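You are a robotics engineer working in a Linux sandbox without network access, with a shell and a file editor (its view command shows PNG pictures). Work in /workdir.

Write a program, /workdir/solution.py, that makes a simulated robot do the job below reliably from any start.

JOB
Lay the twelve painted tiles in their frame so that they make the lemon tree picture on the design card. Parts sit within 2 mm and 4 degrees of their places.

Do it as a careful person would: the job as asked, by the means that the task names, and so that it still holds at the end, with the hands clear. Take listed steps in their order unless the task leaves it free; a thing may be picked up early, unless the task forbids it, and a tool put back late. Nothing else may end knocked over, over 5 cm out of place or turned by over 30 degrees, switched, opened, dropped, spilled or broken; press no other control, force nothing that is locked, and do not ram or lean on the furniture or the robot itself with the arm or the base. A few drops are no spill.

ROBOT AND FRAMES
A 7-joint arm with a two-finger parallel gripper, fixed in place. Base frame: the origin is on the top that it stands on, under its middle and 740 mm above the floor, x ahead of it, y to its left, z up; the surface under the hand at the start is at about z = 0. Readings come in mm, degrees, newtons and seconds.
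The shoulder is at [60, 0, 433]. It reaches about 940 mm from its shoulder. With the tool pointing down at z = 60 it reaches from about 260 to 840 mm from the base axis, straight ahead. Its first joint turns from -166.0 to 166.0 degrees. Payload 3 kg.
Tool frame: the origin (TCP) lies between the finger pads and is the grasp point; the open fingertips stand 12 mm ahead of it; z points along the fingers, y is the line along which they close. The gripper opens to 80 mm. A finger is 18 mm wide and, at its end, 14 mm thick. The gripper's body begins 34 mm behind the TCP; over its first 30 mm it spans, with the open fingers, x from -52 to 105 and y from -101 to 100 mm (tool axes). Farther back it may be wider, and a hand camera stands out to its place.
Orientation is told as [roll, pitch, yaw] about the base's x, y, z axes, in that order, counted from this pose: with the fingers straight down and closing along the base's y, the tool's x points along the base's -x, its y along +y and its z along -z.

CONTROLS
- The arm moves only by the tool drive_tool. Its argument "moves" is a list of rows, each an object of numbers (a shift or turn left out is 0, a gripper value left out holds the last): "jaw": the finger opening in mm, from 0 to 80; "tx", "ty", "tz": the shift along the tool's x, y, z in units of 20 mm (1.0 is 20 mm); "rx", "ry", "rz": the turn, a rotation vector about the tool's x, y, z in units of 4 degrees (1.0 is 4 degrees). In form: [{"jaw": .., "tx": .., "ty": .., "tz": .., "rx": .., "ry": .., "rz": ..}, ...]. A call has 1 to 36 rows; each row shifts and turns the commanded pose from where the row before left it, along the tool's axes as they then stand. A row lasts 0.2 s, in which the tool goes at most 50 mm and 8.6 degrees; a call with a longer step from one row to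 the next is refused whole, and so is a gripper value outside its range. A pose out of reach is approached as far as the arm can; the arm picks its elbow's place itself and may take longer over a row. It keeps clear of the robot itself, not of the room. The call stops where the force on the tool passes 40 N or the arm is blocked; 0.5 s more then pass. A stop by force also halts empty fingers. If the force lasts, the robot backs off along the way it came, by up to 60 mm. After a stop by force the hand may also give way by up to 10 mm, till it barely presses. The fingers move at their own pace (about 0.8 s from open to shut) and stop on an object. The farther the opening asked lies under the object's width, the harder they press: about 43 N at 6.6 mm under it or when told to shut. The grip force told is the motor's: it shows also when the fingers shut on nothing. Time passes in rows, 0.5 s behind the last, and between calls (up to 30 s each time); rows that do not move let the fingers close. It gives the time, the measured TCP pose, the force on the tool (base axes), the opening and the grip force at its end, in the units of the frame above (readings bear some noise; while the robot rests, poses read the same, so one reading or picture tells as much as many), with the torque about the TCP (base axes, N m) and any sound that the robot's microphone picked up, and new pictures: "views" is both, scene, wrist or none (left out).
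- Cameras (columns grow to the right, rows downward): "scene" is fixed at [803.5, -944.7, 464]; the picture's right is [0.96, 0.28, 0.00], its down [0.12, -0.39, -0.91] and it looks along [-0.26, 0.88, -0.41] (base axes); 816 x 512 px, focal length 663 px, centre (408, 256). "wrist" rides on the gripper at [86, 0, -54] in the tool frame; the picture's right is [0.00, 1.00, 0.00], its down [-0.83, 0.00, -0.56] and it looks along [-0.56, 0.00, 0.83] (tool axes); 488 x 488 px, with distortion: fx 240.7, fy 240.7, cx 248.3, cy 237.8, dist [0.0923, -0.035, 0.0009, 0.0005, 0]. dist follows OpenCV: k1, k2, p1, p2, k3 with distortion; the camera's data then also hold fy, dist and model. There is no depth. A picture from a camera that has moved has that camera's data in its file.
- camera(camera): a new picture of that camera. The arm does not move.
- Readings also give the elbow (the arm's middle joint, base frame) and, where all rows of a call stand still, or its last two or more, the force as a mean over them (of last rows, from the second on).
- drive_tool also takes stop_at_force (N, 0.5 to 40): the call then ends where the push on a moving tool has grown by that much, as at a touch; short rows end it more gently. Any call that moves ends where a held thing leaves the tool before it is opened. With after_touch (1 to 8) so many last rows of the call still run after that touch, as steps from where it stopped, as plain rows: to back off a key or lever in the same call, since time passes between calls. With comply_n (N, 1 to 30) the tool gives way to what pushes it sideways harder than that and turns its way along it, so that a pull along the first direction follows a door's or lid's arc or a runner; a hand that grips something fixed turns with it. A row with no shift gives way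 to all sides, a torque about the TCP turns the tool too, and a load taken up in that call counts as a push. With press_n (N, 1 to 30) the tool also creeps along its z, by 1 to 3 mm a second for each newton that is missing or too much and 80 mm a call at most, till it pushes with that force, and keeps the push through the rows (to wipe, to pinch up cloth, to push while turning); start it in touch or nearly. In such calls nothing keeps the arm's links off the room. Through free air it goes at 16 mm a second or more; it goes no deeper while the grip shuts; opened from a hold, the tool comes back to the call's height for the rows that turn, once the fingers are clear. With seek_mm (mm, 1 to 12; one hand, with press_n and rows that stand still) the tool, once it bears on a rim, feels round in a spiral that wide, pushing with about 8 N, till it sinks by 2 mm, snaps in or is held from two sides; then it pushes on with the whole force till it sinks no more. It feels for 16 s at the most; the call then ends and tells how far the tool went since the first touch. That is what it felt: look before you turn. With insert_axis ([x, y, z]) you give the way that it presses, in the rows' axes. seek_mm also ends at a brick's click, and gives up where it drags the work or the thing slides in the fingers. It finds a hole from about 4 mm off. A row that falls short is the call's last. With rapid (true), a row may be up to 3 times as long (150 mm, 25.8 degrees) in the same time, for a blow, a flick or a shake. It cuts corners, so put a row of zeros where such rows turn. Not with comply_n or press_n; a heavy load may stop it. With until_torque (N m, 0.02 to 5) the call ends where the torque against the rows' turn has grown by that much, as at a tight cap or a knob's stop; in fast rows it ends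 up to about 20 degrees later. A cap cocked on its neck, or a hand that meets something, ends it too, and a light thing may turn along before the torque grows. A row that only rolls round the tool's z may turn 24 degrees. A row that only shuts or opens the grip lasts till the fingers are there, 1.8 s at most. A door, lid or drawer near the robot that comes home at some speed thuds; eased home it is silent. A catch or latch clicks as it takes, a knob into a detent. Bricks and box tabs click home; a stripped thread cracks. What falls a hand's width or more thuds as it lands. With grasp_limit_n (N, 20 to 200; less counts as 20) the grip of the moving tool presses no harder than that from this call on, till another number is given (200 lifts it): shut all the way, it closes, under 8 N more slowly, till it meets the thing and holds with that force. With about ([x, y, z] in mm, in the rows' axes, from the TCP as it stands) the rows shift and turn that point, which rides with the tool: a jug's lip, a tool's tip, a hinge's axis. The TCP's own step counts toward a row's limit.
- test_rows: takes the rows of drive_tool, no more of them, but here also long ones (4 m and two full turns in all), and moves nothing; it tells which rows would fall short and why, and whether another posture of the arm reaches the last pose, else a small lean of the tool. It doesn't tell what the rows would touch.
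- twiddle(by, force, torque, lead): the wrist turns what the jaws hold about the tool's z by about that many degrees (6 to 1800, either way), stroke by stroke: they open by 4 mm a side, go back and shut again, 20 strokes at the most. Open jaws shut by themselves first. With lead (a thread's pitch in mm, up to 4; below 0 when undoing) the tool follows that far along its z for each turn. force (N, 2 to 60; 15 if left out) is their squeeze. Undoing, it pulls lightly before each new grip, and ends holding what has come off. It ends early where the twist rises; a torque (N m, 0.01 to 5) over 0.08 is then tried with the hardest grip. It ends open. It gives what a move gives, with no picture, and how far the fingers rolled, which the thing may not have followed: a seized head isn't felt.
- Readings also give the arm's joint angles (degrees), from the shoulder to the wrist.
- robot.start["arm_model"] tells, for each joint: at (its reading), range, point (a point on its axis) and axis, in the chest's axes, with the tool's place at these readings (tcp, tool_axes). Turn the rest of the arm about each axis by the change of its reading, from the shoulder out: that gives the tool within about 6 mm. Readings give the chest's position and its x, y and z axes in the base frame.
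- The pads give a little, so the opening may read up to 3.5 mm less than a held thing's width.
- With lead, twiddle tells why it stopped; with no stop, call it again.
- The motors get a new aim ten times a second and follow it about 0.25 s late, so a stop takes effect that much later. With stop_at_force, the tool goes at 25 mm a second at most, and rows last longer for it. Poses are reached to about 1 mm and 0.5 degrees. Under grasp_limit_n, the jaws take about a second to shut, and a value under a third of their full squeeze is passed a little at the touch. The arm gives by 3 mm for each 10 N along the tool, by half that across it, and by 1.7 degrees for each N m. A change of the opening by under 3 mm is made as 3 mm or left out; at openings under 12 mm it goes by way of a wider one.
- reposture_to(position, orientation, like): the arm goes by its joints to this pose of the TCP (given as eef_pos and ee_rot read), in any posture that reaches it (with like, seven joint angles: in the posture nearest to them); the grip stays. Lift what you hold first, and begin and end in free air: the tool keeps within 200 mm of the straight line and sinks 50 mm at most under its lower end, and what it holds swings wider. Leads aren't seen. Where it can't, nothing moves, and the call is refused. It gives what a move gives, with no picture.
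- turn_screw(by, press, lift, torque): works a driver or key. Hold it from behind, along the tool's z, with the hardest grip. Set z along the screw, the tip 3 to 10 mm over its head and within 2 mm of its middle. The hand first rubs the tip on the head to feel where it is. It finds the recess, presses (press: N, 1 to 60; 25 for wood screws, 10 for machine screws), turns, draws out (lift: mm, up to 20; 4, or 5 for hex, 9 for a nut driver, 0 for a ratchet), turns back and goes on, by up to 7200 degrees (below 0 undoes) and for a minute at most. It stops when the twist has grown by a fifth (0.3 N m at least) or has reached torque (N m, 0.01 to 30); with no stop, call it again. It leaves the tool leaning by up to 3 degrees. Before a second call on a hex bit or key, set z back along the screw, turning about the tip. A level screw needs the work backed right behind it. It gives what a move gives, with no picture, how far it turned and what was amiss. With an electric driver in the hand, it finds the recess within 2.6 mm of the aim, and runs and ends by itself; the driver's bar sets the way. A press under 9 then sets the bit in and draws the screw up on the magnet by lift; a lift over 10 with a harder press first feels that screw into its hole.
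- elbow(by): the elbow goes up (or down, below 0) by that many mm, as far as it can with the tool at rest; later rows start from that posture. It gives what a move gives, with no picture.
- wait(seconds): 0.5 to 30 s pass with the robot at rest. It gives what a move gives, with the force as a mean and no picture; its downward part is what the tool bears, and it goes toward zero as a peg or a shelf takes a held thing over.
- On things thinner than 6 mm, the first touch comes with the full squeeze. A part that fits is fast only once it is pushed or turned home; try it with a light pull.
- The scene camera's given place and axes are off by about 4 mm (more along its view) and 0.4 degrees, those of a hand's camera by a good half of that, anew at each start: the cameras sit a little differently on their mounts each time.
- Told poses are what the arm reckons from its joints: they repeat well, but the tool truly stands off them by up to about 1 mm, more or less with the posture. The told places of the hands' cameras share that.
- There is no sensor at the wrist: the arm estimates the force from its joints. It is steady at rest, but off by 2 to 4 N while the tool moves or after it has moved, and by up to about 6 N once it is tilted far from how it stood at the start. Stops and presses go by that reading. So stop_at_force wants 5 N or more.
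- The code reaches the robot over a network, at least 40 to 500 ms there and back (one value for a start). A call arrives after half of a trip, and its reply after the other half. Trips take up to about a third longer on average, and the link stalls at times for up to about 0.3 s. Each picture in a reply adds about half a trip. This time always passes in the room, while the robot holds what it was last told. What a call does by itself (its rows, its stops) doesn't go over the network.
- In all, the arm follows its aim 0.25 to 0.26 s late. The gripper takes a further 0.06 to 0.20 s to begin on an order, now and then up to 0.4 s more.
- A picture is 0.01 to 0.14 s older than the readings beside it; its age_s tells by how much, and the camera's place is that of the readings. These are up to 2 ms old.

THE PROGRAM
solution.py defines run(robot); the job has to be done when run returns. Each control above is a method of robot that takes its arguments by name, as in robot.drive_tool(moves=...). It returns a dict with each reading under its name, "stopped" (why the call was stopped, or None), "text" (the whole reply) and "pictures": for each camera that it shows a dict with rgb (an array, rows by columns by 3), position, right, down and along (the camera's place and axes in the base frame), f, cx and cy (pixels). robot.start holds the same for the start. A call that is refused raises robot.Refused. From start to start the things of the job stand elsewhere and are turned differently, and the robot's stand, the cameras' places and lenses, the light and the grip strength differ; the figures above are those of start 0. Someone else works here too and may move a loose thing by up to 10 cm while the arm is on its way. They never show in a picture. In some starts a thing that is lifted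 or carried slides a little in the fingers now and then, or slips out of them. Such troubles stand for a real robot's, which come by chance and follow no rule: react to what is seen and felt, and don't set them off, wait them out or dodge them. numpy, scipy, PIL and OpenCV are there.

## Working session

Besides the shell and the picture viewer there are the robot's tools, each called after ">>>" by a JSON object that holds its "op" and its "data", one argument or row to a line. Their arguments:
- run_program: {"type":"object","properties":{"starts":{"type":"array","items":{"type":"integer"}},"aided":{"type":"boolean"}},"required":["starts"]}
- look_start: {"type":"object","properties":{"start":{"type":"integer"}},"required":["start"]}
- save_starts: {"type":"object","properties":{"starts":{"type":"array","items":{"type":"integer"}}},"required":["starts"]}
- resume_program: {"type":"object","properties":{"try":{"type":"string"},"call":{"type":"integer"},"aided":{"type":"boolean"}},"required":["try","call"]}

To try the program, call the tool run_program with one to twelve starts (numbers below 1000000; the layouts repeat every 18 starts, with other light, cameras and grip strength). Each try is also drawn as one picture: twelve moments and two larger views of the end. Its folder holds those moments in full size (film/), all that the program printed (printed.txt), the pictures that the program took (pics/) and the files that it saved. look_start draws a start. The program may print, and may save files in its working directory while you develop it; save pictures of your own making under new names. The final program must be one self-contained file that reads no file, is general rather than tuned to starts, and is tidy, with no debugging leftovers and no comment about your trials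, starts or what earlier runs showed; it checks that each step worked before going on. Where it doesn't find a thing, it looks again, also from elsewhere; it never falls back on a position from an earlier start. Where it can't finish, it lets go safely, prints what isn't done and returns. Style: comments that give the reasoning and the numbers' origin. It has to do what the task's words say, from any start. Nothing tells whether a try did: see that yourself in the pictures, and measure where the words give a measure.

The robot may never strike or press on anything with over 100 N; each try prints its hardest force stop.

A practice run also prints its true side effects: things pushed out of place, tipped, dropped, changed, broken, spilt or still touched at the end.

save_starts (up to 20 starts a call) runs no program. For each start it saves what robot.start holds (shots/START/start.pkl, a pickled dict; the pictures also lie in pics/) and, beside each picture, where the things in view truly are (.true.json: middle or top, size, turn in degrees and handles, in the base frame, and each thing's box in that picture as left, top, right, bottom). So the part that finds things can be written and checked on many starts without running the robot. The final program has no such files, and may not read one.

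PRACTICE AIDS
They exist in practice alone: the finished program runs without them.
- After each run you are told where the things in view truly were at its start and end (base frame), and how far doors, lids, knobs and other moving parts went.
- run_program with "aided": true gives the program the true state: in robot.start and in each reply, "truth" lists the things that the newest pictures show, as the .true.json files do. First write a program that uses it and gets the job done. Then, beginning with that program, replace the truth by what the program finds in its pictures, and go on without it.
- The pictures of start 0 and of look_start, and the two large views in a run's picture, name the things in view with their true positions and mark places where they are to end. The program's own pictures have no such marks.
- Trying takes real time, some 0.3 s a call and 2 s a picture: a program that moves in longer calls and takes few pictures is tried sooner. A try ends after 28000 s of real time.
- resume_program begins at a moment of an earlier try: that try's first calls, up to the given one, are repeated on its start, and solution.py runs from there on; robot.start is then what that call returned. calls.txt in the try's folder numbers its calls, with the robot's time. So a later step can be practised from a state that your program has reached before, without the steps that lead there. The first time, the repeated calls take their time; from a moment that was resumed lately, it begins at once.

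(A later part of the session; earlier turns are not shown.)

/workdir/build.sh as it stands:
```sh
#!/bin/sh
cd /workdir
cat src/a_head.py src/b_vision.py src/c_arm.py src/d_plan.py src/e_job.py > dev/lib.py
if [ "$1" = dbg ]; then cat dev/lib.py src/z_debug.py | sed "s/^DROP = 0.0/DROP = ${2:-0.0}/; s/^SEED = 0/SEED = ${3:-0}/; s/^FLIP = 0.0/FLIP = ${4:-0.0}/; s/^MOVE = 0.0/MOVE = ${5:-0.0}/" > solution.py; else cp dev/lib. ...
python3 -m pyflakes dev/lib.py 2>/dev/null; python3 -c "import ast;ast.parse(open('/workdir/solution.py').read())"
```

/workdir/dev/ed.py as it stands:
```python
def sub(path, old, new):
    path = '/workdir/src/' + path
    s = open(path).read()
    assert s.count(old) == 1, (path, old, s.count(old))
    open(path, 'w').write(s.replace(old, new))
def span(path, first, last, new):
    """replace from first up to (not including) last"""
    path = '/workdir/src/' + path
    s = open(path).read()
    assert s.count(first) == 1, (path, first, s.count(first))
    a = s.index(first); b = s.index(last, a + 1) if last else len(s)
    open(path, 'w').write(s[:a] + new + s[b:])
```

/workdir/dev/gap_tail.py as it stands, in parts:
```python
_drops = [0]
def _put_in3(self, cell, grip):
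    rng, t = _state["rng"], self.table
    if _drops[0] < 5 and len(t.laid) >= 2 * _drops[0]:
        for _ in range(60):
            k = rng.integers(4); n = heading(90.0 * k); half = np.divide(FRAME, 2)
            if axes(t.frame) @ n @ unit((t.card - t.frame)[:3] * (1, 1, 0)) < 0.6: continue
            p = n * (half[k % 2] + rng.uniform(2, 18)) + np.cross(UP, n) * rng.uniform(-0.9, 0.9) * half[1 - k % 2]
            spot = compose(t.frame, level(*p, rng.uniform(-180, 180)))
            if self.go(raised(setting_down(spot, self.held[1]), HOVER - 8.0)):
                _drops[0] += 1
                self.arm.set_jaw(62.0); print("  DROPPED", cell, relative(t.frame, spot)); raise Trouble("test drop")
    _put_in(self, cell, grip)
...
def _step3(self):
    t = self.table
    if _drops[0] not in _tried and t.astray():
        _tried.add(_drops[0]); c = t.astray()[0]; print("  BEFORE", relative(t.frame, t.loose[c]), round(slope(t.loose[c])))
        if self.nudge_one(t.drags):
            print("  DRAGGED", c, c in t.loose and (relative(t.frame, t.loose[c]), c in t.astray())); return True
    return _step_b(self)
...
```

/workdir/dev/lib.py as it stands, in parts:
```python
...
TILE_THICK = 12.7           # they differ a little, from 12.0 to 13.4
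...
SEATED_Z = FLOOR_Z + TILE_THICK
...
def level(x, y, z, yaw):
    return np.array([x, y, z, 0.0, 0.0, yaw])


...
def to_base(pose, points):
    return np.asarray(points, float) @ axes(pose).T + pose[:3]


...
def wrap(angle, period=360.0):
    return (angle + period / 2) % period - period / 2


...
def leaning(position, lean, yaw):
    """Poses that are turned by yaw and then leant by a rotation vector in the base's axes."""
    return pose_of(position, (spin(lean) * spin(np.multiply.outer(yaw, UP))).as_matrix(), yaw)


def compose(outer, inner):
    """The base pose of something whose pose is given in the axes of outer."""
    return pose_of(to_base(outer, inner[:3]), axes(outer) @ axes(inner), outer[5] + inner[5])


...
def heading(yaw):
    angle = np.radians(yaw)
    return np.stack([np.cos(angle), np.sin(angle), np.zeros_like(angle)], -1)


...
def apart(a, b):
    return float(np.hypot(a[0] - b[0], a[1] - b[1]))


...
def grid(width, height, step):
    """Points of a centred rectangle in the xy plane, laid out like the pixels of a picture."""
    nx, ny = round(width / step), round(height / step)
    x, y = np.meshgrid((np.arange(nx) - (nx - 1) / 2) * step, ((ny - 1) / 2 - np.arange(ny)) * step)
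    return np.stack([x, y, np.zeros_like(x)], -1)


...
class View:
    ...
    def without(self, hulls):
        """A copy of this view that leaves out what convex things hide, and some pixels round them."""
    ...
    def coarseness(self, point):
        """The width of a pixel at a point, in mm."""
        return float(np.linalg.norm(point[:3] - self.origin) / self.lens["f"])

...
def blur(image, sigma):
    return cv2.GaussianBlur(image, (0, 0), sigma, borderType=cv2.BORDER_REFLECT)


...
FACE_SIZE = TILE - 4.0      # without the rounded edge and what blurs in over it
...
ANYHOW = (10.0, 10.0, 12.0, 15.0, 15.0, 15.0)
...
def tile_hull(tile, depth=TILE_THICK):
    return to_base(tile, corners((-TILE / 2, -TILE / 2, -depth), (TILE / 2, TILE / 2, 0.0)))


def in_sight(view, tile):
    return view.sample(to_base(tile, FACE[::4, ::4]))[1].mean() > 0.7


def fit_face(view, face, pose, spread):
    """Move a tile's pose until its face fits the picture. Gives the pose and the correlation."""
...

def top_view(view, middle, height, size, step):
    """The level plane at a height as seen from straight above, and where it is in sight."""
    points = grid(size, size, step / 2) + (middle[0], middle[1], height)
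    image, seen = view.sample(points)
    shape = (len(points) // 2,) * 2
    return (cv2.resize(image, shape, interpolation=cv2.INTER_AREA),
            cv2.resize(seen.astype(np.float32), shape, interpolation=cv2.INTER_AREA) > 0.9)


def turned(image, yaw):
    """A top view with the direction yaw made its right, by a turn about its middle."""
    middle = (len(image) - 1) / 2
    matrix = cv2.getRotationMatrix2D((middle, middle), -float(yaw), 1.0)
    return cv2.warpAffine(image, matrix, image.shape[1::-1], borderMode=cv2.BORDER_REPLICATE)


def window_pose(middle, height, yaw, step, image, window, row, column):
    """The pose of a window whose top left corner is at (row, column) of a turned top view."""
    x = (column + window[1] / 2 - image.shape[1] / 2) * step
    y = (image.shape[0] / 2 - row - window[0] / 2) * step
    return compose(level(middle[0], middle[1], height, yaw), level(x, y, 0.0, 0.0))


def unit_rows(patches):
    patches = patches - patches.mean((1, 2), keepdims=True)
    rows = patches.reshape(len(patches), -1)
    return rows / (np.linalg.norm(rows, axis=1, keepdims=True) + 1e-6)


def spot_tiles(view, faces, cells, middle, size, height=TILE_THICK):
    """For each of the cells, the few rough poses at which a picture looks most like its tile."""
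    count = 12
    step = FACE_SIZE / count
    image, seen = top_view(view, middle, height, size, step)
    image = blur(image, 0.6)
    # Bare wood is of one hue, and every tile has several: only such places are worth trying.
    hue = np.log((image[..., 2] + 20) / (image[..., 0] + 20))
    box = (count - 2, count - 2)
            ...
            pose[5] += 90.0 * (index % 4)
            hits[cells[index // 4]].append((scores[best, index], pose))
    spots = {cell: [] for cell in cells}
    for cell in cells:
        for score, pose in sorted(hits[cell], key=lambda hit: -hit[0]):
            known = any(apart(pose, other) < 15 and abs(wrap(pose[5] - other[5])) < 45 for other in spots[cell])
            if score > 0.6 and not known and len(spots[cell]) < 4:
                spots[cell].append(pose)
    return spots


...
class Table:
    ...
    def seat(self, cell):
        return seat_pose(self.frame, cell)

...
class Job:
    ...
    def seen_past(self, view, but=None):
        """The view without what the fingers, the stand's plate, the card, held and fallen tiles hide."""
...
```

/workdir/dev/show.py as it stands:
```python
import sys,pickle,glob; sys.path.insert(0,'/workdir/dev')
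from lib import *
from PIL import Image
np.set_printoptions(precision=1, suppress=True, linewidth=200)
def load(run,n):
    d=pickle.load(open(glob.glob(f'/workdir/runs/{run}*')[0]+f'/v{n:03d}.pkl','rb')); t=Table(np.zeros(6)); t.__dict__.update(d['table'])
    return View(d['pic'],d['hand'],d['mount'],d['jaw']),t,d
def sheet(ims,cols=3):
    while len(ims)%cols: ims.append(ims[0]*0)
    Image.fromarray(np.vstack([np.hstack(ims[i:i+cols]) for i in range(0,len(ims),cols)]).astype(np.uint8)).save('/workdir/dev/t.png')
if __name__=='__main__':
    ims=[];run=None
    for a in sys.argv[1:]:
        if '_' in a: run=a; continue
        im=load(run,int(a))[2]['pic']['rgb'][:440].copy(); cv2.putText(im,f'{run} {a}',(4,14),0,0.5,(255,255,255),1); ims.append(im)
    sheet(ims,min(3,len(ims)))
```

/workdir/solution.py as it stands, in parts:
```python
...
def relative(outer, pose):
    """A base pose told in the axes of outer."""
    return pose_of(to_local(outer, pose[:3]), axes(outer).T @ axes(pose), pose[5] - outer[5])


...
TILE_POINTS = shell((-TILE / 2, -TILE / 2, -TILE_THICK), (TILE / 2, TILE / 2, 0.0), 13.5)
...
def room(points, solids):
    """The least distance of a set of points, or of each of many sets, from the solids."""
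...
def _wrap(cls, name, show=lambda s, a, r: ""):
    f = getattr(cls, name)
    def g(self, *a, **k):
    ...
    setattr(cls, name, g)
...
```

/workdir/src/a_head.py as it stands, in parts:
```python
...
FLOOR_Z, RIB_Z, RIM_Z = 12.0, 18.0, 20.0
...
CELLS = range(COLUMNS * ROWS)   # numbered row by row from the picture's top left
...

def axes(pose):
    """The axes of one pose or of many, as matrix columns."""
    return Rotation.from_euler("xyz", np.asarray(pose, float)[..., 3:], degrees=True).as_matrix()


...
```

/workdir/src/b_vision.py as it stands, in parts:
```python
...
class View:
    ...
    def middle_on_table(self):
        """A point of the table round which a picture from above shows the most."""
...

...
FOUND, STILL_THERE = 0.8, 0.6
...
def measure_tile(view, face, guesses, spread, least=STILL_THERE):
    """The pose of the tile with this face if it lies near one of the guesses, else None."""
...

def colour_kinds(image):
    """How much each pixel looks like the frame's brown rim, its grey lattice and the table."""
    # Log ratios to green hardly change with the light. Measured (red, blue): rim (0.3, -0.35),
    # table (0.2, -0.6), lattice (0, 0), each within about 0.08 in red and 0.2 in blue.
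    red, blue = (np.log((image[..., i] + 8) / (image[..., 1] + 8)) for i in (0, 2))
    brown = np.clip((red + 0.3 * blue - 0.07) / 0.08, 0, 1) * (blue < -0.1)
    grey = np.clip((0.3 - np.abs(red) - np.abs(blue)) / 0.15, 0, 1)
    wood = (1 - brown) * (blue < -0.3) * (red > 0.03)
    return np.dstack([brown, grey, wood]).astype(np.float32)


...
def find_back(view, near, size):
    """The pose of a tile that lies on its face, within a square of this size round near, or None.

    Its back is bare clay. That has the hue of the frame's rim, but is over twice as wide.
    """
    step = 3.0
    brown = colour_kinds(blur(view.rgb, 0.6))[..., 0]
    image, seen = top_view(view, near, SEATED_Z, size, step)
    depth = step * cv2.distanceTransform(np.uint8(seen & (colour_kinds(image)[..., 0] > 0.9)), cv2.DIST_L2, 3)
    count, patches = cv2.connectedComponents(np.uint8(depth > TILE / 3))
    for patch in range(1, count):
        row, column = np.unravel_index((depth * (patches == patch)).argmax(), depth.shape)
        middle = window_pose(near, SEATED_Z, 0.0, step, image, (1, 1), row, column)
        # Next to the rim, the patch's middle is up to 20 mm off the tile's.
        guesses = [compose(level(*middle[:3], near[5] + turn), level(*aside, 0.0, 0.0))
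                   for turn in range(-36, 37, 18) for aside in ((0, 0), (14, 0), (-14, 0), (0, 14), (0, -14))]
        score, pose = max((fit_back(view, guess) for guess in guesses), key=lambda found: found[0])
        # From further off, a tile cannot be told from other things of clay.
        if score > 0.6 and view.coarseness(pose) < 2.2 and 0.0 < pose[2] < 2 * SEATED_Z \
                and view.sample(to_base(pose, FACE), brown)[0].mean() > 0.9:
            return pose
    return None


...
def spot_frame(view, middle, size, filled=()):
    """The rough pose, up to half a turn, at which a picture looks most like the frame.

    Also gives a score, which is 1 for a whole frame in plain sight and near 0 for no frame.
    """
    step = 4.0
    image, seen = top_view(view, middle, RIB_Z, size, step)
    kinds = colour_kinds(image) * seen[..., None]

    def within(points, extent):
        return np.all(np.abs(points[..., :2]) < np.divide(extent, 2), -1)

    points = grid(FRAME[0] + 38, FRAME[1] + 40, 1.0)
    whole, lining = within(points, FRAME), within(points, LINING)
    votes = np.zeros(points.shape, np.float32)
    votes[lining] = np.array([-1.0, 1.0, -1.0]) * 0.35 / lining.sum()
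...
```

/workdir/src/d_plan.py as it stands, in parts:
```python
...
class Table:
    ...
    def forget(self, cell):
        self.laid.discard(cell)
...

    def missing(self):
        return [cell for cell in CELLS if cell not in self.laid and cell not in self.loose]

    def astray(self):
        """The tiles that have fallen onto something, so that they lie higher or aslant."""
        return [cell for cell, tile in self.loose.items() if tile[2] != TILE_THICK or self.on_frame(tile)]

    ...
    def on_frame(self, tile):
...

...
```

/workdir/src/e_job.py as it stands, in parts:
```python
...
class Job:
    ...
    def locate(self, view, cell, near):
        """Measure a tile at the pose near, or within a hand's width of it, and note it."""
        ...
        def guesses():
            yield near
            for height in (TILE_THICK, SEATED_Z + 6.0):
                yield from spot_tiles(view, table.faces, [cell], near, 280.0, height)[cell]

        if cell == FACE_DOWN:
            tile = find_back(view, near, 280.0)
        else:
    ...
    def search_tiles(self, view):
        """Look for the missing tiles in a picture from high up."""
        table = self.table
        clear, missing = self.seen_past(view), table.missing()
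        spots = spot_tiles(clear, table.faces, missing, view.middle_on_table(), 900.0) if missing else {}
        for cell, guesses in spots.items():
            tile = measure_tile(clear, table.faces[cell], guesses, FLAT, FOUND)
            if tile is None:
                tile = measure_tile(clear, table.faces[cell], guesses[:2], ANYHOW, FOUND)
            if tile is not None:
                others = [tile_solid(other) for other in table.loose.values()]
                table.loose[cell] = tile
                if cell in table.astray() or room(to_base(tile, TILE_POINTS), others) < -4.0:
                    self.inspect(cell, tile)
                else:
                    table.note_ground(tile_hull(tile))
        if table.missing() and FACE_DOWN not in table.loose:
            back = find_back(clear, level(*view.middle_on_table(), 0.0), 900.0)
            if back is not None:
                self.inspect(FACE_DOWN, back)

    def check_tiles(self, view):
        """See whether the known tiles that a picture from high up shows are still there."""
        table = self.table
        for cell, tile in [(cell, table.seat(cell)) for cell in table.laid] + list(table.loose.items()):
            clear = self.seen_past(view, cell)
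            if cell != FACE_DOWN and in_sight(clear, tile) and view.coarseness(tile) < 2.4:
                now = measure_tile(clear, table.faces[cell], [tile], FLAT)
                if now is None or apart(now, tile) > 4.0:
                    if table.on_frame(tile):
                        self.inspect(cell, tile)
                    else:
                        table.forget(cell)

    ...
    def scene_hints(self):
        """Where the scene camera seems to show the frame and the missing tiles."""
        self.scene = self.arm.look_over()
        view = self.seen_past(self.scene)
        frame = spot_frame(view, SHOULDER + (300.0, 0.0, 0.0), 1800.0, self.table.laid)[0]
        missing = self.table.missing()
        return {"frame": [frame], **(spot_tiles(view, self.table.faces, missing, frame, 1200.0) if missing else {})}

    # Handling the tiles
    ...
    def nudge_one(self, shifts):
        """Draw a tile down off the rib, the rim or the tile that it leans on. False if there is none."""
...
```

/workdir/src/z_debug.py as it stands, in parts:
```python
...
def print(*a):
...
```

View /workdir/dev/t.png

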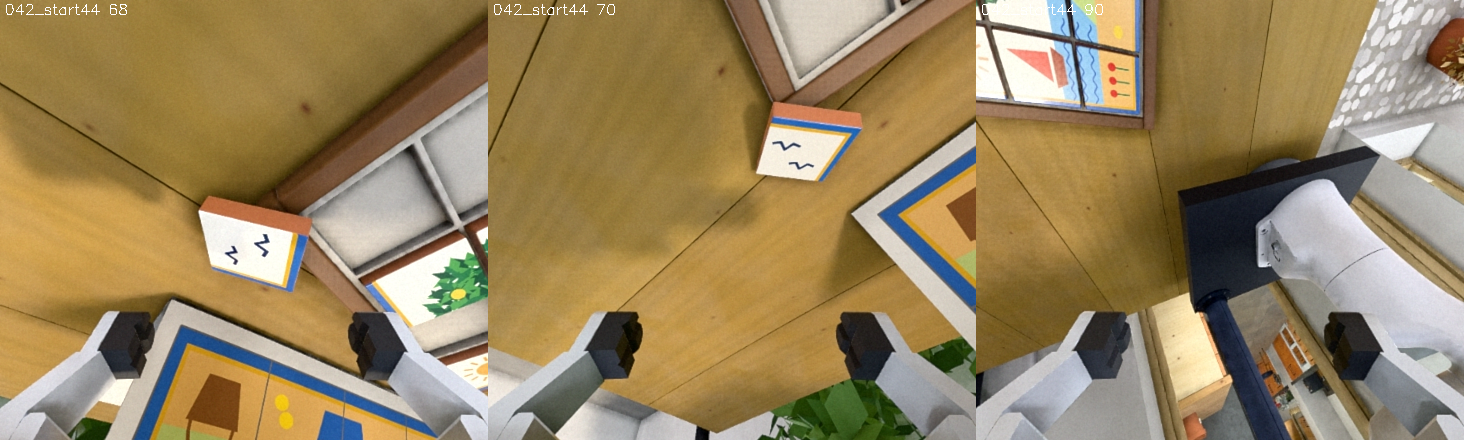

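```bash
cd /workdir/dev; cat > t_m.py <<'E'
from show import *
import time
for n in range(70,91):
    v,t,d=load('042_start44',n)
    class J: table=t; held=None
    if d['held']: continue
    w=Job.seen_past(J,v,3); near=level(513,388,26,128)
    if not in_sight(w,near): continue
    print('view',n,v.hand,round(v.coarseness(near),1))
    for h in (TILE_THICK,SEATED_Z+6):
        for s in spot_tiles(w,t.faces,[3],level(560,380,0,0),280.,h)[3]:
            if apart(s,near)>40: continue
            print('  ',s,[(np.round(p).astype(int).tolist(),round(m,2)) for p,m in (fit_face(w,t.faces[3],s,f) for f in (ANYHOW,))],
              [round(fit_face(w,t.faces[3],leaning(s[:3],22*heading(a),s[5]),ANYHOW)[1],2) for a in range(0,360,60)])
E
python3 t_m.py
```

```text
view 70 [572.  385.8 146.5  -0.2   0.2  45.1] 0.8
   [508.2 394.4  12.7   0.    0.  110. ] [([509, 399, 0, -5, -5, 102], 0.44)] [0.45, 0.3, 0.42, 0.43, 0.44, 0.43]
   [514.3 380.1  12.7   0.    0.  210. ] [([516, 379, 3, -48, 10, 213], 0.43)] [0.43, 0.43, 0.43, 0.43, 0.43, 0.4]
   [523.  389.9  12.7   0.    0.  300. ] [([531, 405, -46, -9, 5, 309], 0.37)] [0.38, 0.37, 0.3, 0.38, 0.34, 0.38]
   [515.5 378.   30.7   0.    0.  220. ] [([513, 380, 22, -11, 4, 218], 0.38)] [0.39, 0.39, 0.39, 0.42, 0.37, 0.38]
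   [506.5 385.2  30.7   0.    0.  120. ] [([508, 385, 32, 18, 6, 121], 0.3)] [0.34, 0.3, 0.3, 0.3, 0.3, 0.3]
view 73 [343.2 359.6  81.5  -0.1  -0.3 -13. ] 1.1
view 80 [414.  281.2 298.2  -0.4   0.1 165.1] 1.5
   [516.  383.9  12.7   0.    0.  220. ] [([520, 407, -64, 4, 9, 213], 0.32)] [0.33, 0.34, 0.33, 0.33, 0.32, 0.42]
   [515.5 378.   30.7   0.    0.  220. ] [([515, 388, -1, -8, 3, 215], 0.43)] [0.33, 0.33, 0.31, 0.31, 0.31, 0.31]
view 82 [479.9 439.9 298.4   0.    0.  105. ] 1.4
   [511.6 393.   12.7   0.    0.  120. ] [([515, 390, 27, 35, 0, 128], 0.98)] [0.98, 0.98, 0.98, 0.98, 0.98, 0.88]
   [525.  386.   12.7   0.    0.  310. ] [([533, 392, -72, -7, 3, 309], 0.29)] [0.23, 0.3, 0.25, 0.26, 0.24, 0.23]
   [508.  390.9  30.7   0.    0.  120. ] [([510, 387, 33, 6, 9, 125], 0.32)] [0.32, 0.32, 0.32, 0.33, 0.32, 0.43]
view 83 [545.1 154.8 298.5   0.   -0.3  45.1] 1.8
view 87 [409.1 678.6 394.7  -3.1   9.3 224.6] 2.3
   [520.8 388.4  12.7   0.    0.   50. ] [([518, 377, -5, 24, 27, 44], 0.6)] [0.6, 0.6, 0.6, 0.6, 0.6, 0.53]
   [507.4 372.4  12.7   0.    0.  140. ] [([516, 383, 18, 33, 1, 129], 0.95)] [0.69, 0.94, 0.94, 0.95, 0.95, 0.51]
   [524.5 379.9  12.7   0.    0.  320. ] [([518, 415, 60, -39, 7, 306], 0.55)] [0.44, 0.55, 0.55, 0.56, 0.56, 0.55]
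   [516.6 402.8  30.7   0.    0.   50. ] [([516, 391, 13, 25, 29, 43], 0.59)] [0.59, 0.59, 0.59, 0.59, 0.59, 0.44]
   [509.1 387.7  30.7   0.    0.  150. ] [([515, 385, 21, 33, 0, 128], 0.94)] [0.51, 0.94, 0.94, 0.94, 0.94, 0.55]
   [523.5 391.6  30.7   0.    0.  320. ] [([519, 409, 52, -38, 6, 307], 0.54)] [0.49, 0.54, 0.54, 0.53, 0.53, 0.52]
view 89 [336.4 425.8 298.2  -0.2   0.   44.8] 1.7
   [513.8 392.9  12.7   0.    0.  130. ] [([571, 395, -66, -1, -3, 132], 0.37)] [0.38, 0.37, 0.36, 0.37, 0.36, 0.37]
```

```bash
cd /workdir/dev; cp lib.py lib_old.py; python3 - <<'E'
from ed import *
f='../src/b_vision.py'
sub(f,'''def top_view(view, middle, height, size, step):
    """The level plane at a height as seen from straight above, and where it is in sight."""
    points = grid(size, size, step / 2) + (middle[0], middle[1], height)
''','''def top_view(view, plane, size, step):
    """A square of the xy plane of a pose as seen from straight above it, and where it is in sight."""
    points = to_base(plane, grid(size, size, step / 2))
''')
sub(f,'''def window_pose(middle, height, yaw, step, image, window, row, column):''','''def window_pose(plane, yaw, step, image, window, row, column):''')
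sub(f,'''    return compose(level(middle[0], middle[1], height, yaw), level(x, y, 0.0, 0.0))
''','''    return compose(plane, level(*(x * heading(yaw) + y * heading(yaw + 90.0)), yaw))
''')
span(f,'def spot_tiles(view, faces, cells, middle, size, height=TILE_THICK):','    return spots\n','''def likely_windows(view, plane, size, count):
    """The tile-sized windows of a plane, count pixels wide, that may show a tile, turn by turn."""
    step = FACE_SIZE / count
    image, seen = top_view(view, plane, size, step)
    image = blur(image, 0.6)
    # Bare wood is of one hue, and every tile has several: only such places are worth trying.
    hue = np.log((image[..., 2] + 20) / (image[..., 0] + 20))
    box = (count - 2, count - 2)
    varied = cv2.blur(hue ** 2, box) - cv2.blur(hue, box) ** 2 > 0.07 ** 2
    worth = (varied & (cv2.blur(seen.astype(np.float32), box) > 0.8)).astype(np.float32)
    for yaw in np.arange(0.0, 90.0, 10.0):
        windows = np.lib.stride_tricks.sliding_window_view(turned(image, yaw), (count, count, 3))
        inside = turned(worth, yaw)[count // 2:, count // 2:][:len(windows), :len(windows)]
        rows, columns = np.nonzero(inside > 0.5)
        if len(rows):
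            yield windows[rows, columns, 0], window_pose(plane, yaw, step, image, (count, count), rows, columns)


def spot_tiles(view, faces, cells, planes, size):
    """For each of the cells, the few rough poses in these planes that look most like its tile."""
    count = 12
    small = [blur(cv2.resize(faces[cell], (count, count), interpolation=cv2.INTER_AREA), 0.6)
             for cell in cells]
    wanted = unit_rows(np.array([np.rot90(face, k) for face in small for k in range(4)]))
    hits = {cell: [] for cell in cells}
    for plane in planes:
        for windows, poses in likely_windows(view, plane, size, count):
            scores = unit_rows(windows) @ wanted.T
            for index, best in enumerate(scores.argmax(0)):
                pose = compose(poses[best], level(0.0, 0.0, 0.0, 90.0 * (index % 4)))
                hits[cells[index // 4]].append((scores[best, index], pose))
    spots = {cell: [] for cell in cells}
    for cell in cells:
        for score, pose in sorted(hits[cell], key=lambda hit: -hit[0]):
            known = any(apart(pose, other) < 15 and abs(wrap(pose[5] - other[5])) < 45 for other in spots[cell])
            if score > 0.6 and not known and len(spots[cell]) < 4:
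                spots[cell].append(pose)
    return spots


def spot_leaning(view, faces, cell, spots):
    """Rough poses round level spots at which a tile would lean by 30 degrees, as it does on the rim."""
    places = [spot for i, spot in enumerate(spots) if all(apart(spot, other) > 20.0 for other in spots[:i])]
    planes = [leaning(np.r_[place[:2], SEATED_Z], 30.0 * heading(angle), 0.0)
              for place in places for angle in range(0, 360, 45)]
    return spot_tiles(view, faces, [cell], planes, 100.0)[cell]
''')
E
grep -n "def span" -A8 ed.py; grep -n "window_pose\|top_view\|spot_tiles" ../src/*.py | cut -c1-170
```

```text
6:def span(path, first, last, new):
7-    """replace from first up to (not including) last"""
8-    path = '/workdir/src/' + path
9-    s = open(path).read()
10-    assert s.count(first) == 1, (path, first, s.count(first))
11-    a = s.index(first); b = s.index(last, a + 1) if last else len(s)
12-    open(path, 'w').write(s[:a] + new + s[b:])
../src/b_vision.py:311:def top_view(view, plane, size, step):
../src/b_vision.py:327:def window_pose(plane, yaw, step, image, window, row, column):
../src/b_vision.py:343:    image, seen = top_view(view, plane, size, step)
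../src/b_vision.py:355:            yield windows[rows, columns, 0], window_pose(plane, yaw, step, image, (count, count), rows, columns)
../src/b_vision.py:358:def spot_tiles(view, faces, cells, planes, size):
../src/b_vision.py:385:    return spot_tiles(view, faces, [cell], planes, 100.0)[cell]
../src/b_vision.py:430:    image, seen = top_view(view, near, SEATED_Z, size, step)
../src/b_vision.py:435:        middle = window_pose(near, SEATED_Z, 0.0, step, image, (1, 1), row, column)
../src/b_vision.py:457:    image, seen = top_view(view, middle, RIB_Z, size, step)
../src/b_vision.py:476:        return (window_pose(middle, RIB_Z, yaw, step, kinds, votes.shape, row, column),
../src/e_job.py:191:                yield from spot_tiles(view, table.faces, [cell], near, 280.0, height)[cell]
../src/e_job.py:226:        spots = spot_tiles(clear, table.faces, missing, view.middle_on_table(), 900.0) if missing else {}
../src/e_job.py:302:        return {"frame": [frame], **(spot_tiles(view, self.table.faces, missing, frame, 1200.0) if missing else {})}
```

```bash
cd /workdir/dev; python3 - <<'E'
from ed import *
f='b_vision.py'
span(f,'def likely_windows(view, plane, size, count):','def colour_kinds(image):','''def best_windows(view, plane, size, wanted):
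    """For each turn of a plane and each of the small faces wanted: its index, best score and pose."""
    count = wanted.shape[1]
    step = FACE_SIZE / count
    image, seen = top_view(view, plane, size, step)
    image = blur(image, 0.6)
    # Bare wood is of one hue, and every tile has several: only such places are worth trying.
    hue = np.log((image[..., 2] + 20) / (image[..., 0] + 20))
    box = (count - 2, count - 2)
    varied = cv2.blur(hue ** 2, box) - cv2.blur(hue, box) ** 2 > 0.07 ** 2
    worth = (varied & (cv2.blur(seen.astype(np.float32), box) > 0.8)).astype(np.float32)
    wanted = unit_rows(wanted)
    for yaw in np.arange(0.0, 90.0, 10.0):
        windows = np.lib.stride_tricks.sliding_window_view(turned(image, yaw), (count, count, 3))
        inside = turned(worth, yaw)[count // 2:, count // 2:][:len(windows), :len(windows)]
        rows, columns = np.nonzero(inside > 0.5)
        if not len(rows):
            continue
        scores = np.concatenate([unit_rows(windows[rows[i:i + 4000], columns[i:i + 4000], 0]) @ wanted.T
                                 for i in range(0, len(rows), 4000)])
        for index, best in enumerate(scores.argmax(0)):
            yield index, scores[best, index], window_pose(plane, yaw + 90.0 * (index % 4), step, image,
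                                                          (count, count), rows[best], columns[best], yaw)


def spot_tiles(view, faces, cells, planes, size):
    """For each of the cells, the few rough poses in these planes that look most like its tile."""
    small = [blur(cv2.resize(faces[cell], (12, 12), interpolation=cv2.INTER_AREA), 0.6) for cell in cells]
    wanted = np.array([np.rot90(face, k) for face in small for k in range(4)])
    hits = [hit for plane in planes for hit in best_windows(view, plane, size, wanted)]
    spots = {cell: [] for cell in cells}
    for index, score, window in sorted(hits, key=lambda hit: -hit[1]):
        pose, others = compose(window, level(0.0, 0.0, 0.0, 90.0 * (index % 4))), spots[cells[index // 4]]
        if score > 0.6 and len(others) < 4 \\
                and not any(apart(pose, other) < 15 and abs(wrap(pose[5] - other[5])) < 45 for other in others):
            others.append(pose)
    return spots


def spot_leaning(view, faces, cell, spots):
    """Rough poses round level spots at which a tile would lean by 30 degrees, as it does on the rim."""
    places = [spot for i, spot in enumerate(spots) if all(apart(spot, other) > 20.0 for other in spots[:i])]
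    planes = [leaning(np.r_[place[:2], SEATED_Z], 30.0 * heading(angle), 0.0)
              for place in places for angle in range(0, 360, 45)]
    return spot_tiles(view, faces, [cell], planes, 100.0)[cell]


''')
sub(f,'''        for index, best in enumerate(scores.argmax(0)):
            yield index, scores[best, index], window_pose(plane, yaw + 90.0 * (index % 4), step, image,
                                                          (count, count), rows[best], columns[best], yaw)
''','''        for index, best in enumerate(scores.argmax(0)):
            pose = window_pose(plane, yaw, step, image, (count, count), rows[best], columns[best])
            yield index, scores[best, index], pose
''')
sub(f,'''    image, seen = top_view(view, near, SEATED_Z, size, step)
''','''    image, seen = top_view(view, plane, size, step)
''')
sub(f,'''    step = 3.0
    brown =''','''    step, plane = 3.0, level_at(near, SEATED_Z)
    brown =''')
sub(f,'window_pose(near, SEATED_Z, 0.0, step,','window_pose(plane, 0.0, step,')
sub(f,'''    step = 4.0
    image, seen = top_view(view, middle, RIB_Z, size, step)
''','''    step, plane = 4.0, level_at(middle, RIB_Z)
    image, seen = top_view(view, plane, size, step)
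''')
sub(f,'''        return (window_pose(middle, RIB_Z, yaw, step, kinds, votes.shape, row, column),
                float(scores[row, column]))
''','''        return window_pose(plane, yaw, step, kinds, votes.shape, row, column), float(scores[row, column])
''')
sub('a_head.py','''def axes(pose):''','''def level_at(point, height):
    return level(point[0], point[1], height, 0.0)


def axes(pose):''')
f='e_job.py'
sub(f,'''            yield near
            for height in (TILE_THICK, SEATED_Z + 6.0):
                yield from spot_tiles(view, table.faces, [cell], near, 280.0, height)[cell]
''','''            yield near
            spots = [spot for height in (TILE_THICK, SEATED_Z + 6.0)
                     for spot in spot_tiles(view, table.faces, [cell], [level_at(near, height)], 280.0)[cell]]
            yield from spots
            yield from spot_leaning(view, table.faces, cell, spots + [near])
''')
sub(f,'''        clear, missing = self.seen_past(view), table.missing()
        spots = spot_tiles(clear, table.faces, missing, view.middle_on_table(), 900.0) if missing else {}
''','''        clear, plane = self.seen_past(view), level_at(view.middle_on_table(), TILE_THICK)
        spots = spot_tiles(clear, table.faces, table.missing(), [plane], 900.0)
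''')
sub(f,'''                tile = measure_tile(clear, table.faces[cell], guesses[:2], ANYHOW, FOUND)
''','''                guesses = guesses[:2] + spot_leaning(clear, table.faces, cell, guesses)
                tile = measure_tile(clear, table.faces[cell], guesses, ANYHOW, FOUND)
''')
sub(f,'''                if cell in table.astray() or room(to_base(tile, TILE_POINTS), others) < -4.0:
''','''                if cell in table.astray() or table.on_frame(tile) or room(to_base(tile, TILE_POINTS), others) < -4.0:
''')
sub(f,'''find_back(clear, level(*view.middle_on_table(), 0.0), 900.0)''','''find_back(clear, plane, 900.0)''')
sub(f,'''        missing = self.table.missing()
        return {"frame": [frame], **(spot_tiles(view, self.table.faces, missing, frame, 1200.0) if missing else {})}
''','''        tiles = spot_tiles(view, self.table.faces, self.table.missing(), [level_at(frame, TILE_THICK)], 1200.0)
        return {"frame": [frame], **tiles}
''')
sub('b_vision.py','''    hits = [hit for plane in planes for hit in best_windows(view, plane, size, wanted)]
''','''    hits = [hit for plane in planes if cells for hit in best_windows(view, plane, size, wanted)]
''')
sub('d_plan.py','''if tile[2] != TILE_THICK or self.on_frame(tile)]''','''if tile[2] != TILE_THICK]''')
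E
cd ..; ./build.sh; awk 'length>120' solution.py; cd dev; cat > t_n.py <<'E'
from show import *
import lib_old, time, re
# old and new spots must agree
v,t,d=load('042_start44',6); c=list(CELLS); m=v.middle_on_table()
t0=time.time(); a=spot_tiles(v,t.faces,c,[level_at(m,TILE_THICK)],900.); t1=time.time(); b=lib_old.spot_tiles(v,t.faces,c,m,900.); t2=time.time()
print(max(np.abs(np.array(a[k])-np.array(b[k])).max() for k in c if b[k]),t1-t0,t2-t1, spot_frame(v,m,900.),lib_old.spot_frame(v,m,900.))
print(spot_tiles(v,t.faces,[],[level_at(m,TILE_THICK)],900.), spot_leaning(v,t.faces,3,[]))
for n in (70,80,82,83,87,89):
    v,t,d=load('042_start44',n)
    class J(Job):
        def __init__(s): s.table=t; s.held=None
        def inspect(s,c,p): print('   inspect',c,p)
    t0=time.time(); print(n,J().locate(v,3,level(560,380,SEATED_Z,130)) if n==70 else (t.forget(3),J().search_tiles(v)),round(time.time()-t0,1))
E
python3 t_n.py
```

```text
1.7053025658242404e-13 0.7994778156280518 0.6570713520050049 (array([361.9, 296.4,  18. ,   0. ,   0. , 168. ]), 0.41347432136535645) (array([361.9, 296.4,  18. ,   0. ,   0. , 168. ]), 0.41347432136535645)
{} []
70 [516.  390.8  23.5  35.3  -0.8 127.6] 3.1
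80 (None, None) 4.2
82 (None, None) 3.7
83 (None, None) 2.7
   inspect 3 [515.2 386.2  22.4  29.9   2.5 129.9]
87 (None, None) 2.2
89 (None, None) 2.9
```

```bash
cd /workdir/dev; cat > t_o.py <<'E'
from show import *
for n in (80,82,83,89):
    v,t,d=load('042_start44',n)
    class J: table=t; held=None
    w=Job.seen_past(J,v); plane=level_at(v.middle_on_table(),TILE_THICK)
    bare=w.without(tile_hull(t.seat(c),1.0) for c in t.laid)
    for name,u in (('all',w),('bare',bare)):
        g=spot_tiles(u,t.faces,[3],[plane],900.)[3]; l=spot_leaning(w,t.faces,3,g)
        print(n,name,[np.int32(s[[0,1,5]]).tolist() for s in g],[np.int32(s).tolist() for s in l[:2]],measure_tile(w,t.faces[3],g[:2]+l,ANYHOW,FOUND))
E
python3 t_o.py
```

```text
80 all [[276, 372, 169], [278, 384, 80], [285, 379, 350], [283, 368, 250]] [[284, 364, 24, 22, -20, 175], [282, 387, 15, 22, 20, 94]] None
80 bare [[470, 346, 350], [471, 329, 260], [453, 349, 80], [514, 383, 210]] [[513, 391, 21, 29, 7, 121], [523, 390, 18, -29, -2, 310]] [514.8 388.9  29.2  35.2  -0.2 127.7]
82 all [[275, 365, 169], [286, 376, 350], [284, 363, 260], [277, 377, 80]] [[282, 363, 20, -13, -26, 163], [282, 380, 15, 22, 20, 94]] None
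82 bare [[470, 343, 350], [455, 346, 70], [523, 386, 310], [512, 392, 120]] [[512, 390, 27, 29, 7, 121], [523, 386, 24, -29, -2, 310]] [515.4 390.4  26.6  34.9  -0.4 127.6]
83 all [[474, 348, 340], [378, 294, 160], [966, 527, 180], [328, 302, 260]] [[383, 278, 29, 22, -20, 175], [473, 335, 24, -11, 28, 337]] None
83 bare [[474, 348, 340], [966, 527, 180], [455, 351, 80], [533, 447, 129]] [[473, 335, 24, -11, 28, 337], [455, 340, 19, 5, -29, 78]] None
89 all [[464, 345, 350], [284, 377, 80], [445, 209, 260], [282, 364, 169]] [[457, 346, 20, 5, -29, 348], [438, 213, 20, 25, -16, 256]] None
89 bare [[464, 345, 350], [833, 804, 80], [515, 392, 129], [467, 416, 230]] [[457, 346, 20, 5, -29, 348], [515, 392, 24, 29, 2, 130]] [517.  390.9  23.9  35.3  -0.1 126.8]
```

```bash
cd /workdir/dev; python3 - <<'E'
from ed import *
f='e_job.py'
sub(f,'''                guesses = guesses[:2] + spot_leaning(clear, table.faces, cell, guesses)
                tile = measure_tile(clear, table.faces[cell], guesses, ANYHOW, FOUND)
''','''                tile = measure_tile(clear, table.faces[cell], guesses[:2], ANYHOW, FOUND)
            if tile is None and len(table.missing()) <= 3:
                # The last few may have fallen. Other tiles look more like a leaning one than it does itself.
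                bare = clear.without(tile_hull(other, 1.0) for other in table.known().values())
                guesses = spot_tiles(bare, table.faces, [cell], [plane], 900.0)[cell]
                tile = measure_tile(clear, table.faces[cell], spot_leaning(clear, table.faces, cell, guesses),
                                    ANYHOW, FOUND)
''')
sub(f,'''[(cell, table.seat(cell)) for cell in table.laid] + list(table.loose.items()):''','''table.known().items():''')
sub('d_plan.py','''    def missing(self):
''','''    def known(self):
        return {**{cell: self.seat(cell) for cell in self.laid}, **self.loose}

    def missing(self):
''')
s=open('gap_tail.py').read()
s=s.replace("if _drops[0] < 5 and len(t.laid) >= 2 * _drops[0]:","if _drops[0] < 5 and len(t.laid) >= 2 * _drops[0] and not any(apart(p, t.card) < 200 for p in t.loose.values()) and not t.astray() and not t.missing():")
s=s.replace("if self.nudge_one(t.drags):","if False:")
s+='''
_wrap(Job, "nudge_one", lambda s, a, r: (a[0].__name__ + " DID", {c: relative(s.table.frame, p) for c, p in s.table.loose.items() if apart(p, s.table.frame) < 190}) if r else "")
'''
open('gap_tail.py','w').write(s)
E
cd ..; ./build.sh; awk 'length>120' solution.py; cd dev; python3 t_n.py | tail -12; cd ..; ./build.sh dbg; cat dev/gap_tail.py >> solution.py
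```

```text
1.7053025658242404e-13 0.9281735420227051 0.809579610824585 (array([361.9, 296.4,  18. ,   0. ,   0. , 168. ]), 0.41347432136535645) (array([361.9, 296.4,  18. ,   0. ,   0. , 168. ]), 0.41347432136535645)
{} []
70 [516.  390.8  23.5  35.3  -0.8 127.6] 4.0
   inspect 3 [514.8 388.9  29.2  35.2  -0.2 127.7]
80 (None, None) 3.1
   inspect 3 [515.4 390.4  26.6  34.9  -0.4 127.6]
82 (None, None) 2.6
83 (None, None) 3.3
   inspect 3 [515.2 386.2  22.4  29.9   2.5 129.9]
87 (None, None) 3.0
   inspect 3 [517.  390.9  23.9  35.3  -0.1 126.8]
89 (None, None) 3.8
```

>>> {"op": "run_program", "data": {
  "starts": [37,41,44,46]
}}

```text
start 37: the program ran to its end; ended at 454 s after 232 calls; force stops 0; side effects: none; picture: runs/043_start37/film.png
truly, at the start (base frame, mm): tile frame middle [348.0, -305.0, 10.0], turned 4.0 degrees; painted tile middle [546.0, -278.0, 6.0], turned -12.0 degrees; painted tile middle [325.0, -605.0, 6.0], turned -112.0 degrees; painted tile middle [722.0, -369.0, 6.0], turned -177.0 degrees; painted tile middle [6.0, -312.0, 6.0], turned 162.0 degrees; painted tile middle [643.0, -475.0, 6.0], turned -19.0 degrees; painted tile middle [594.0, -159.0, 6.0], turned 99.0 degrees; painted tile middle [375.0, -522.0, 6.0], turned -82.0 degrees; painted tile middle [84.0, -176.0, 6.0], turned 29.0 degrees; painted tile middle [706.0, -144.0, 7.0], turned 48.0 degrees; painted tile middle [141.0, -298.0, 7.0], turned 32.0 degrees; painted tile middle [513.0, -518.0, 7.0], turned -86.0 degrees; painted tile middle [-2.0, -401.0, 7.0], turned -77.0 degrees; design card middle [342.0, -48.0, 133.0], turned 4.0 degrees
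truly, at the end (base frame, mm): tile frame middle [348.0, -305.0, 10.0], turned 4.0 degrees; painted tile middle [257.0, -254.0, 18.0], turned 4.0 degrees; painted tile middle [315.0, -249.0, 18.0], turned 4.0 degrees; painted tile middle [373.0, -244.0, 18.0], turned 4.0 degrees; painted tile middle [430.0, -240.0, 18.0], turned 4.0 degrees; painted tile middle [261.0, -311.0, 18.0], turned 4.0 degrees; painted tile middle [319.0, -307.0, 18.0], turned 4.0 degrees; painted tile middle [377.0, -303.0, 18.0], turned 4.0 degrees; painted tile middle [435.0, -298.0, 18.0], turned 4.0 degrees; painted tile middle [266.0, -369.0, 19.0], turned 4.0 degrees; painted tile middle [324.0, -365.0, 19.0], turned 5.0 degrees; painted tile middle [382.0, -360.0, 19.0], turned 5.0 degrees; painted tile middle [439.0, -356.0, 19.0], turned 4.0 degrees; design card middle [342.0, -48.0, 133.0], turned 4.0 degrees
Done: all twelve tiles lie in the frame as on the card.

start 41: the program ran to its end; ended at 425 s after 238 calls; force stops 0; side effects: none; picture: runs/043_start41/film.png
truly, at the start (base frame, mm): tile frame middle [527.0, -98.0, 10.0], turned -48.0 degrees; painted tile middle [778.0, -378.0, 6.0], turned -178.0 degrees; painted tile middle [291.0, -197.0, 6.0], turned -104.0 degrees; painted tile middle [803.0, -215.0, 6.0], turned 105.0 degrees; painted tile middle [309.0, 268.0, 6.0], turned 38.0 degrees; painted tile middle [621.0, -496.0, 6.0], turned -46.0 degrees; painted tile middle [691.0, -245.0, 6.0], turned 164.0 degrees; painted tile middle [376.0, 18.0, 6.0], turned 48.0 degrees; painted tile middle [465.0, 204.0, 6.0], turned -46.0 degrees; painted tile middle [580.0, -368.0, 7.0], turned -90.0 degrees; painted tile middle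 [411.0, 144.0, 7.0], turned -150.0 degrees; painted tile middle [438.0, -315.0, 7.0], turned 127.0 degrees; painted tile middle [267.0, 2.0, 7.0], turned -44.0 degrees; design card middle [705.0, 104.0, 133.0], turned -52.0 degrees
truly, at the end (base frame, mm): tile frame middle [527.0, -98.0, 10.0], turned -48.0 degrees; painted tile middle [513.0, 6.0, 18.0], turned -48.0 degrees; painted tile middle [551.0, -38.0, 18.0], turned -48.0 degrees; painted tile middle [590.0, -81.0, 18.0], turned -48.0 degrees; painted tile middle [628.0, -125.0, 18.0], turned -48.0 degrees; painted tile middle [469.0, -32.0, 18.0], turned -49.0 degrees; painted tile middle [507.0, -76.0, 18.0], turned -48.0 degrees; painted tile middle [546.0, -119.0, 18.0], turned -49.0 degrees; painted tile middle [585.0, -163.0, 18.0], turned -49.0 degrees; painted tile middle [425.0, -71.0, 19.0], turned -48.0 degrees; painted tile middle [464.0, -114.0, 19.0], turned -48.0 degrees; painted tile middle [503.0, -158.0, 19.0], turned -48.0 degrees; painted tile middle [541.0, -201.0, 19.0], turned -49.0 degrees; design card middle [705.0, 104.0, 133.0], turned -52.0 degrees
Done: all twelve tiles lie in the frame as on the card.

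start 44: the program ran to its end; ended at 536 s after 277 calls; force stops 0; side effects: none; picture: runs/043_start44/film.png
truly, at the start (base frame, mm): tile frame middle [360.0, 297.0, 10.0], turned -12.0 degrees; painted tile middle [420.0, 70.0, 6.0], turned -98.0 degrees; painted tile middle [188.0, 106.0, 6.0], turned 87.0 degrees; painted tile middle [561.0, 136.0, 6.0], turned 93.0 degrees; painted tile middle [147.0, 262.0, 6.0], turned -175.0 degrees; painted tile middle [704.0, 393.0, 6.0], turned -134.0 degrees; painted tile middle [682.0, 291.0, 6.0], turned 107.0 degrees; painted tile middle [-28.0, 380.0, 6.0], turned -27.0 degrees; painted tile middle [674.0, 204.0, 7.0], turned -115.0 degrees; painted tile middle [147.0, 377.0, 7.0], turned -68.0 degrees; painted tile middle [586.0, 368.0, 7.0], turned -86.0 degrees; painted tile middle [51.0, 264.0, 7.0], turned 19.0 degrees; design card middle [331.0, 557.0, 133.0], turned 3.0 degrees
truly, at the end (base frame, mm): tile frame middle [360.0, 297.0, 10.0], turned -12.0 degrees; painted tile middle [288.0, 372.0, 18.0], turned -12.0 degrees; painted tile middle [344.0, 360.0, 18.0], turned -13.0 degrees; painted tile middle [401.0, 347.0, 18.0], turned -13.0 degrees; painted tile middle [458.0, 335.0, 18.0], turned -13.0 degrees; painted tile middle [276.0, 316.0, 18.0], turned -12.0 degrees; painted tile middle [332.0, 303.0, 18.0], turned -12.0 degrees; painted tile middle [388.0, 290.0, 18.0], turned -12.0 degrees; painted tile middle [445.0, 278.0, 18.0], turned -13.0 degrees; painted tile middle [263.0, 259.0, 19.0], turned -12.0 degrees; painted tile middle [319.0, 246.0, 19.0], turned -13.0 degrees; painted tile middle [376.0, 234.0, 19.0], turned -13.0 degrees; painted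 tile middle [433.0, 221.0, 19.0], turned -12.0 degrees; design card middle [331.0, 557.0, 133.0], turned 3.0 degrees
Done: all twelve tiles lie in the frame as on the card.

start 46: the program ran to its end; ended at 582 s after 292 calls; force stops 2, the hardest at 52 N; side effects: none; picture: runs/043_start46/film.png
truly, at the start (base frame, mm): tile frame middle [537.0, -155.0, 10.0], turned -45.0 degrees; painted tile middle [829.0, -225.0, 6.0], turned 42.0 degrees; painted tile middle [265.0, 6.0, 6.0], turned -21.0 degrees; painted tile middle [733.0, -468.0, 6.0], turned 51.0 degrees; painted tile middle [374.0, -243.0, 6.0], turned 128.0 degrees; painted tile middle [722.0, -248.0, 6.0], turned -162.0 degrees; painted tile middle [433.0, -365.0, 6.0], turned 155.0 degrees; painted tile middle [316.0, -80.0, 6.0], turned -153.0 degrees; painted tile middle [320.0, 124.0, 6.0], turned 49.0 degrees; painted tile middle [666.0, -405.0, 7.0], turned 147.0 degrees; painted tile middle [474.0, 69.0, 7.0], turned 18.0 degrees; painted tile middle [763.0, -341.0, 7.0], turned -100.0 degrees; painted tile middle [398.0, -13.0, 7.0], turned -59.0 degrees; design card middle [723.0, 38.0, 133.0], turned -47.0 degrees
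truly, at the end (base frame, mm): tile frame middle [537.0, -155.0, 10.0], turned -45.0 degrees; painted tile middle [517.0, -52.0, 18.0], turned -45.0 degrees; painted tile middle [558.0, -94.0, 18.0], turned -45.0 degrees; painted tile middle [599.0, -135.0, 18.0], turned -45.0 degrees; painted tile middle [640.0, -176.0, 18.0], turned -45.0 degrees; painted tile middle [476.0, -94.0, 18.0], turned -45.0 degrees; painted tile middle [517.0, -135.0, 18.0], turned -45.0 degrees; painted tile middle [558.0, -176.0, 18.0], turned -45.0 degrees; painted tile middle [599.0, -217.0, 18.0], turned -45.0 degrees; painted tile middle [435.0, -135.0, 19.0], turned -45.0 degrees; painted tile middle [476.0, -176.0, 19.0], turned -46.0 degrees; painted tile middle [517.0, -217.0, 19.0], turned -45.0 degrees; painted tile middle [558.0, -258.0, 19.0], turned -45.0 degrees; design card middle [723.0, 38.0, 133.0], turned -47.0 degrees
Looking again: tile 9 is not in the fingers as it should be.
Looking again: a move was stopped.
Done: all twelve tiles lie in the frame as on the card.
```

```bash
cd /workdir; sed -i 's/and not t.missing():/and t.missing() == [cell]:/; s/_drops\[0\] < 5 and len(t.laid) >= 2 \* _drops\[0\]/_drops[0] < 6 and len(t.laid) >= 2 * _drops[0]/' dev/gap_tail.py; ./build.sh dbg; cat dev/gap_tail.py >> solution.py; grep -c DROPPED runs/043_start*/log.txt
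```

```text
runs/043_start37/log.txt:0
runs/043_start41/log.txt:0
runs/043_start44/log.txt:0
runs/043_start46/log.txt:0
```

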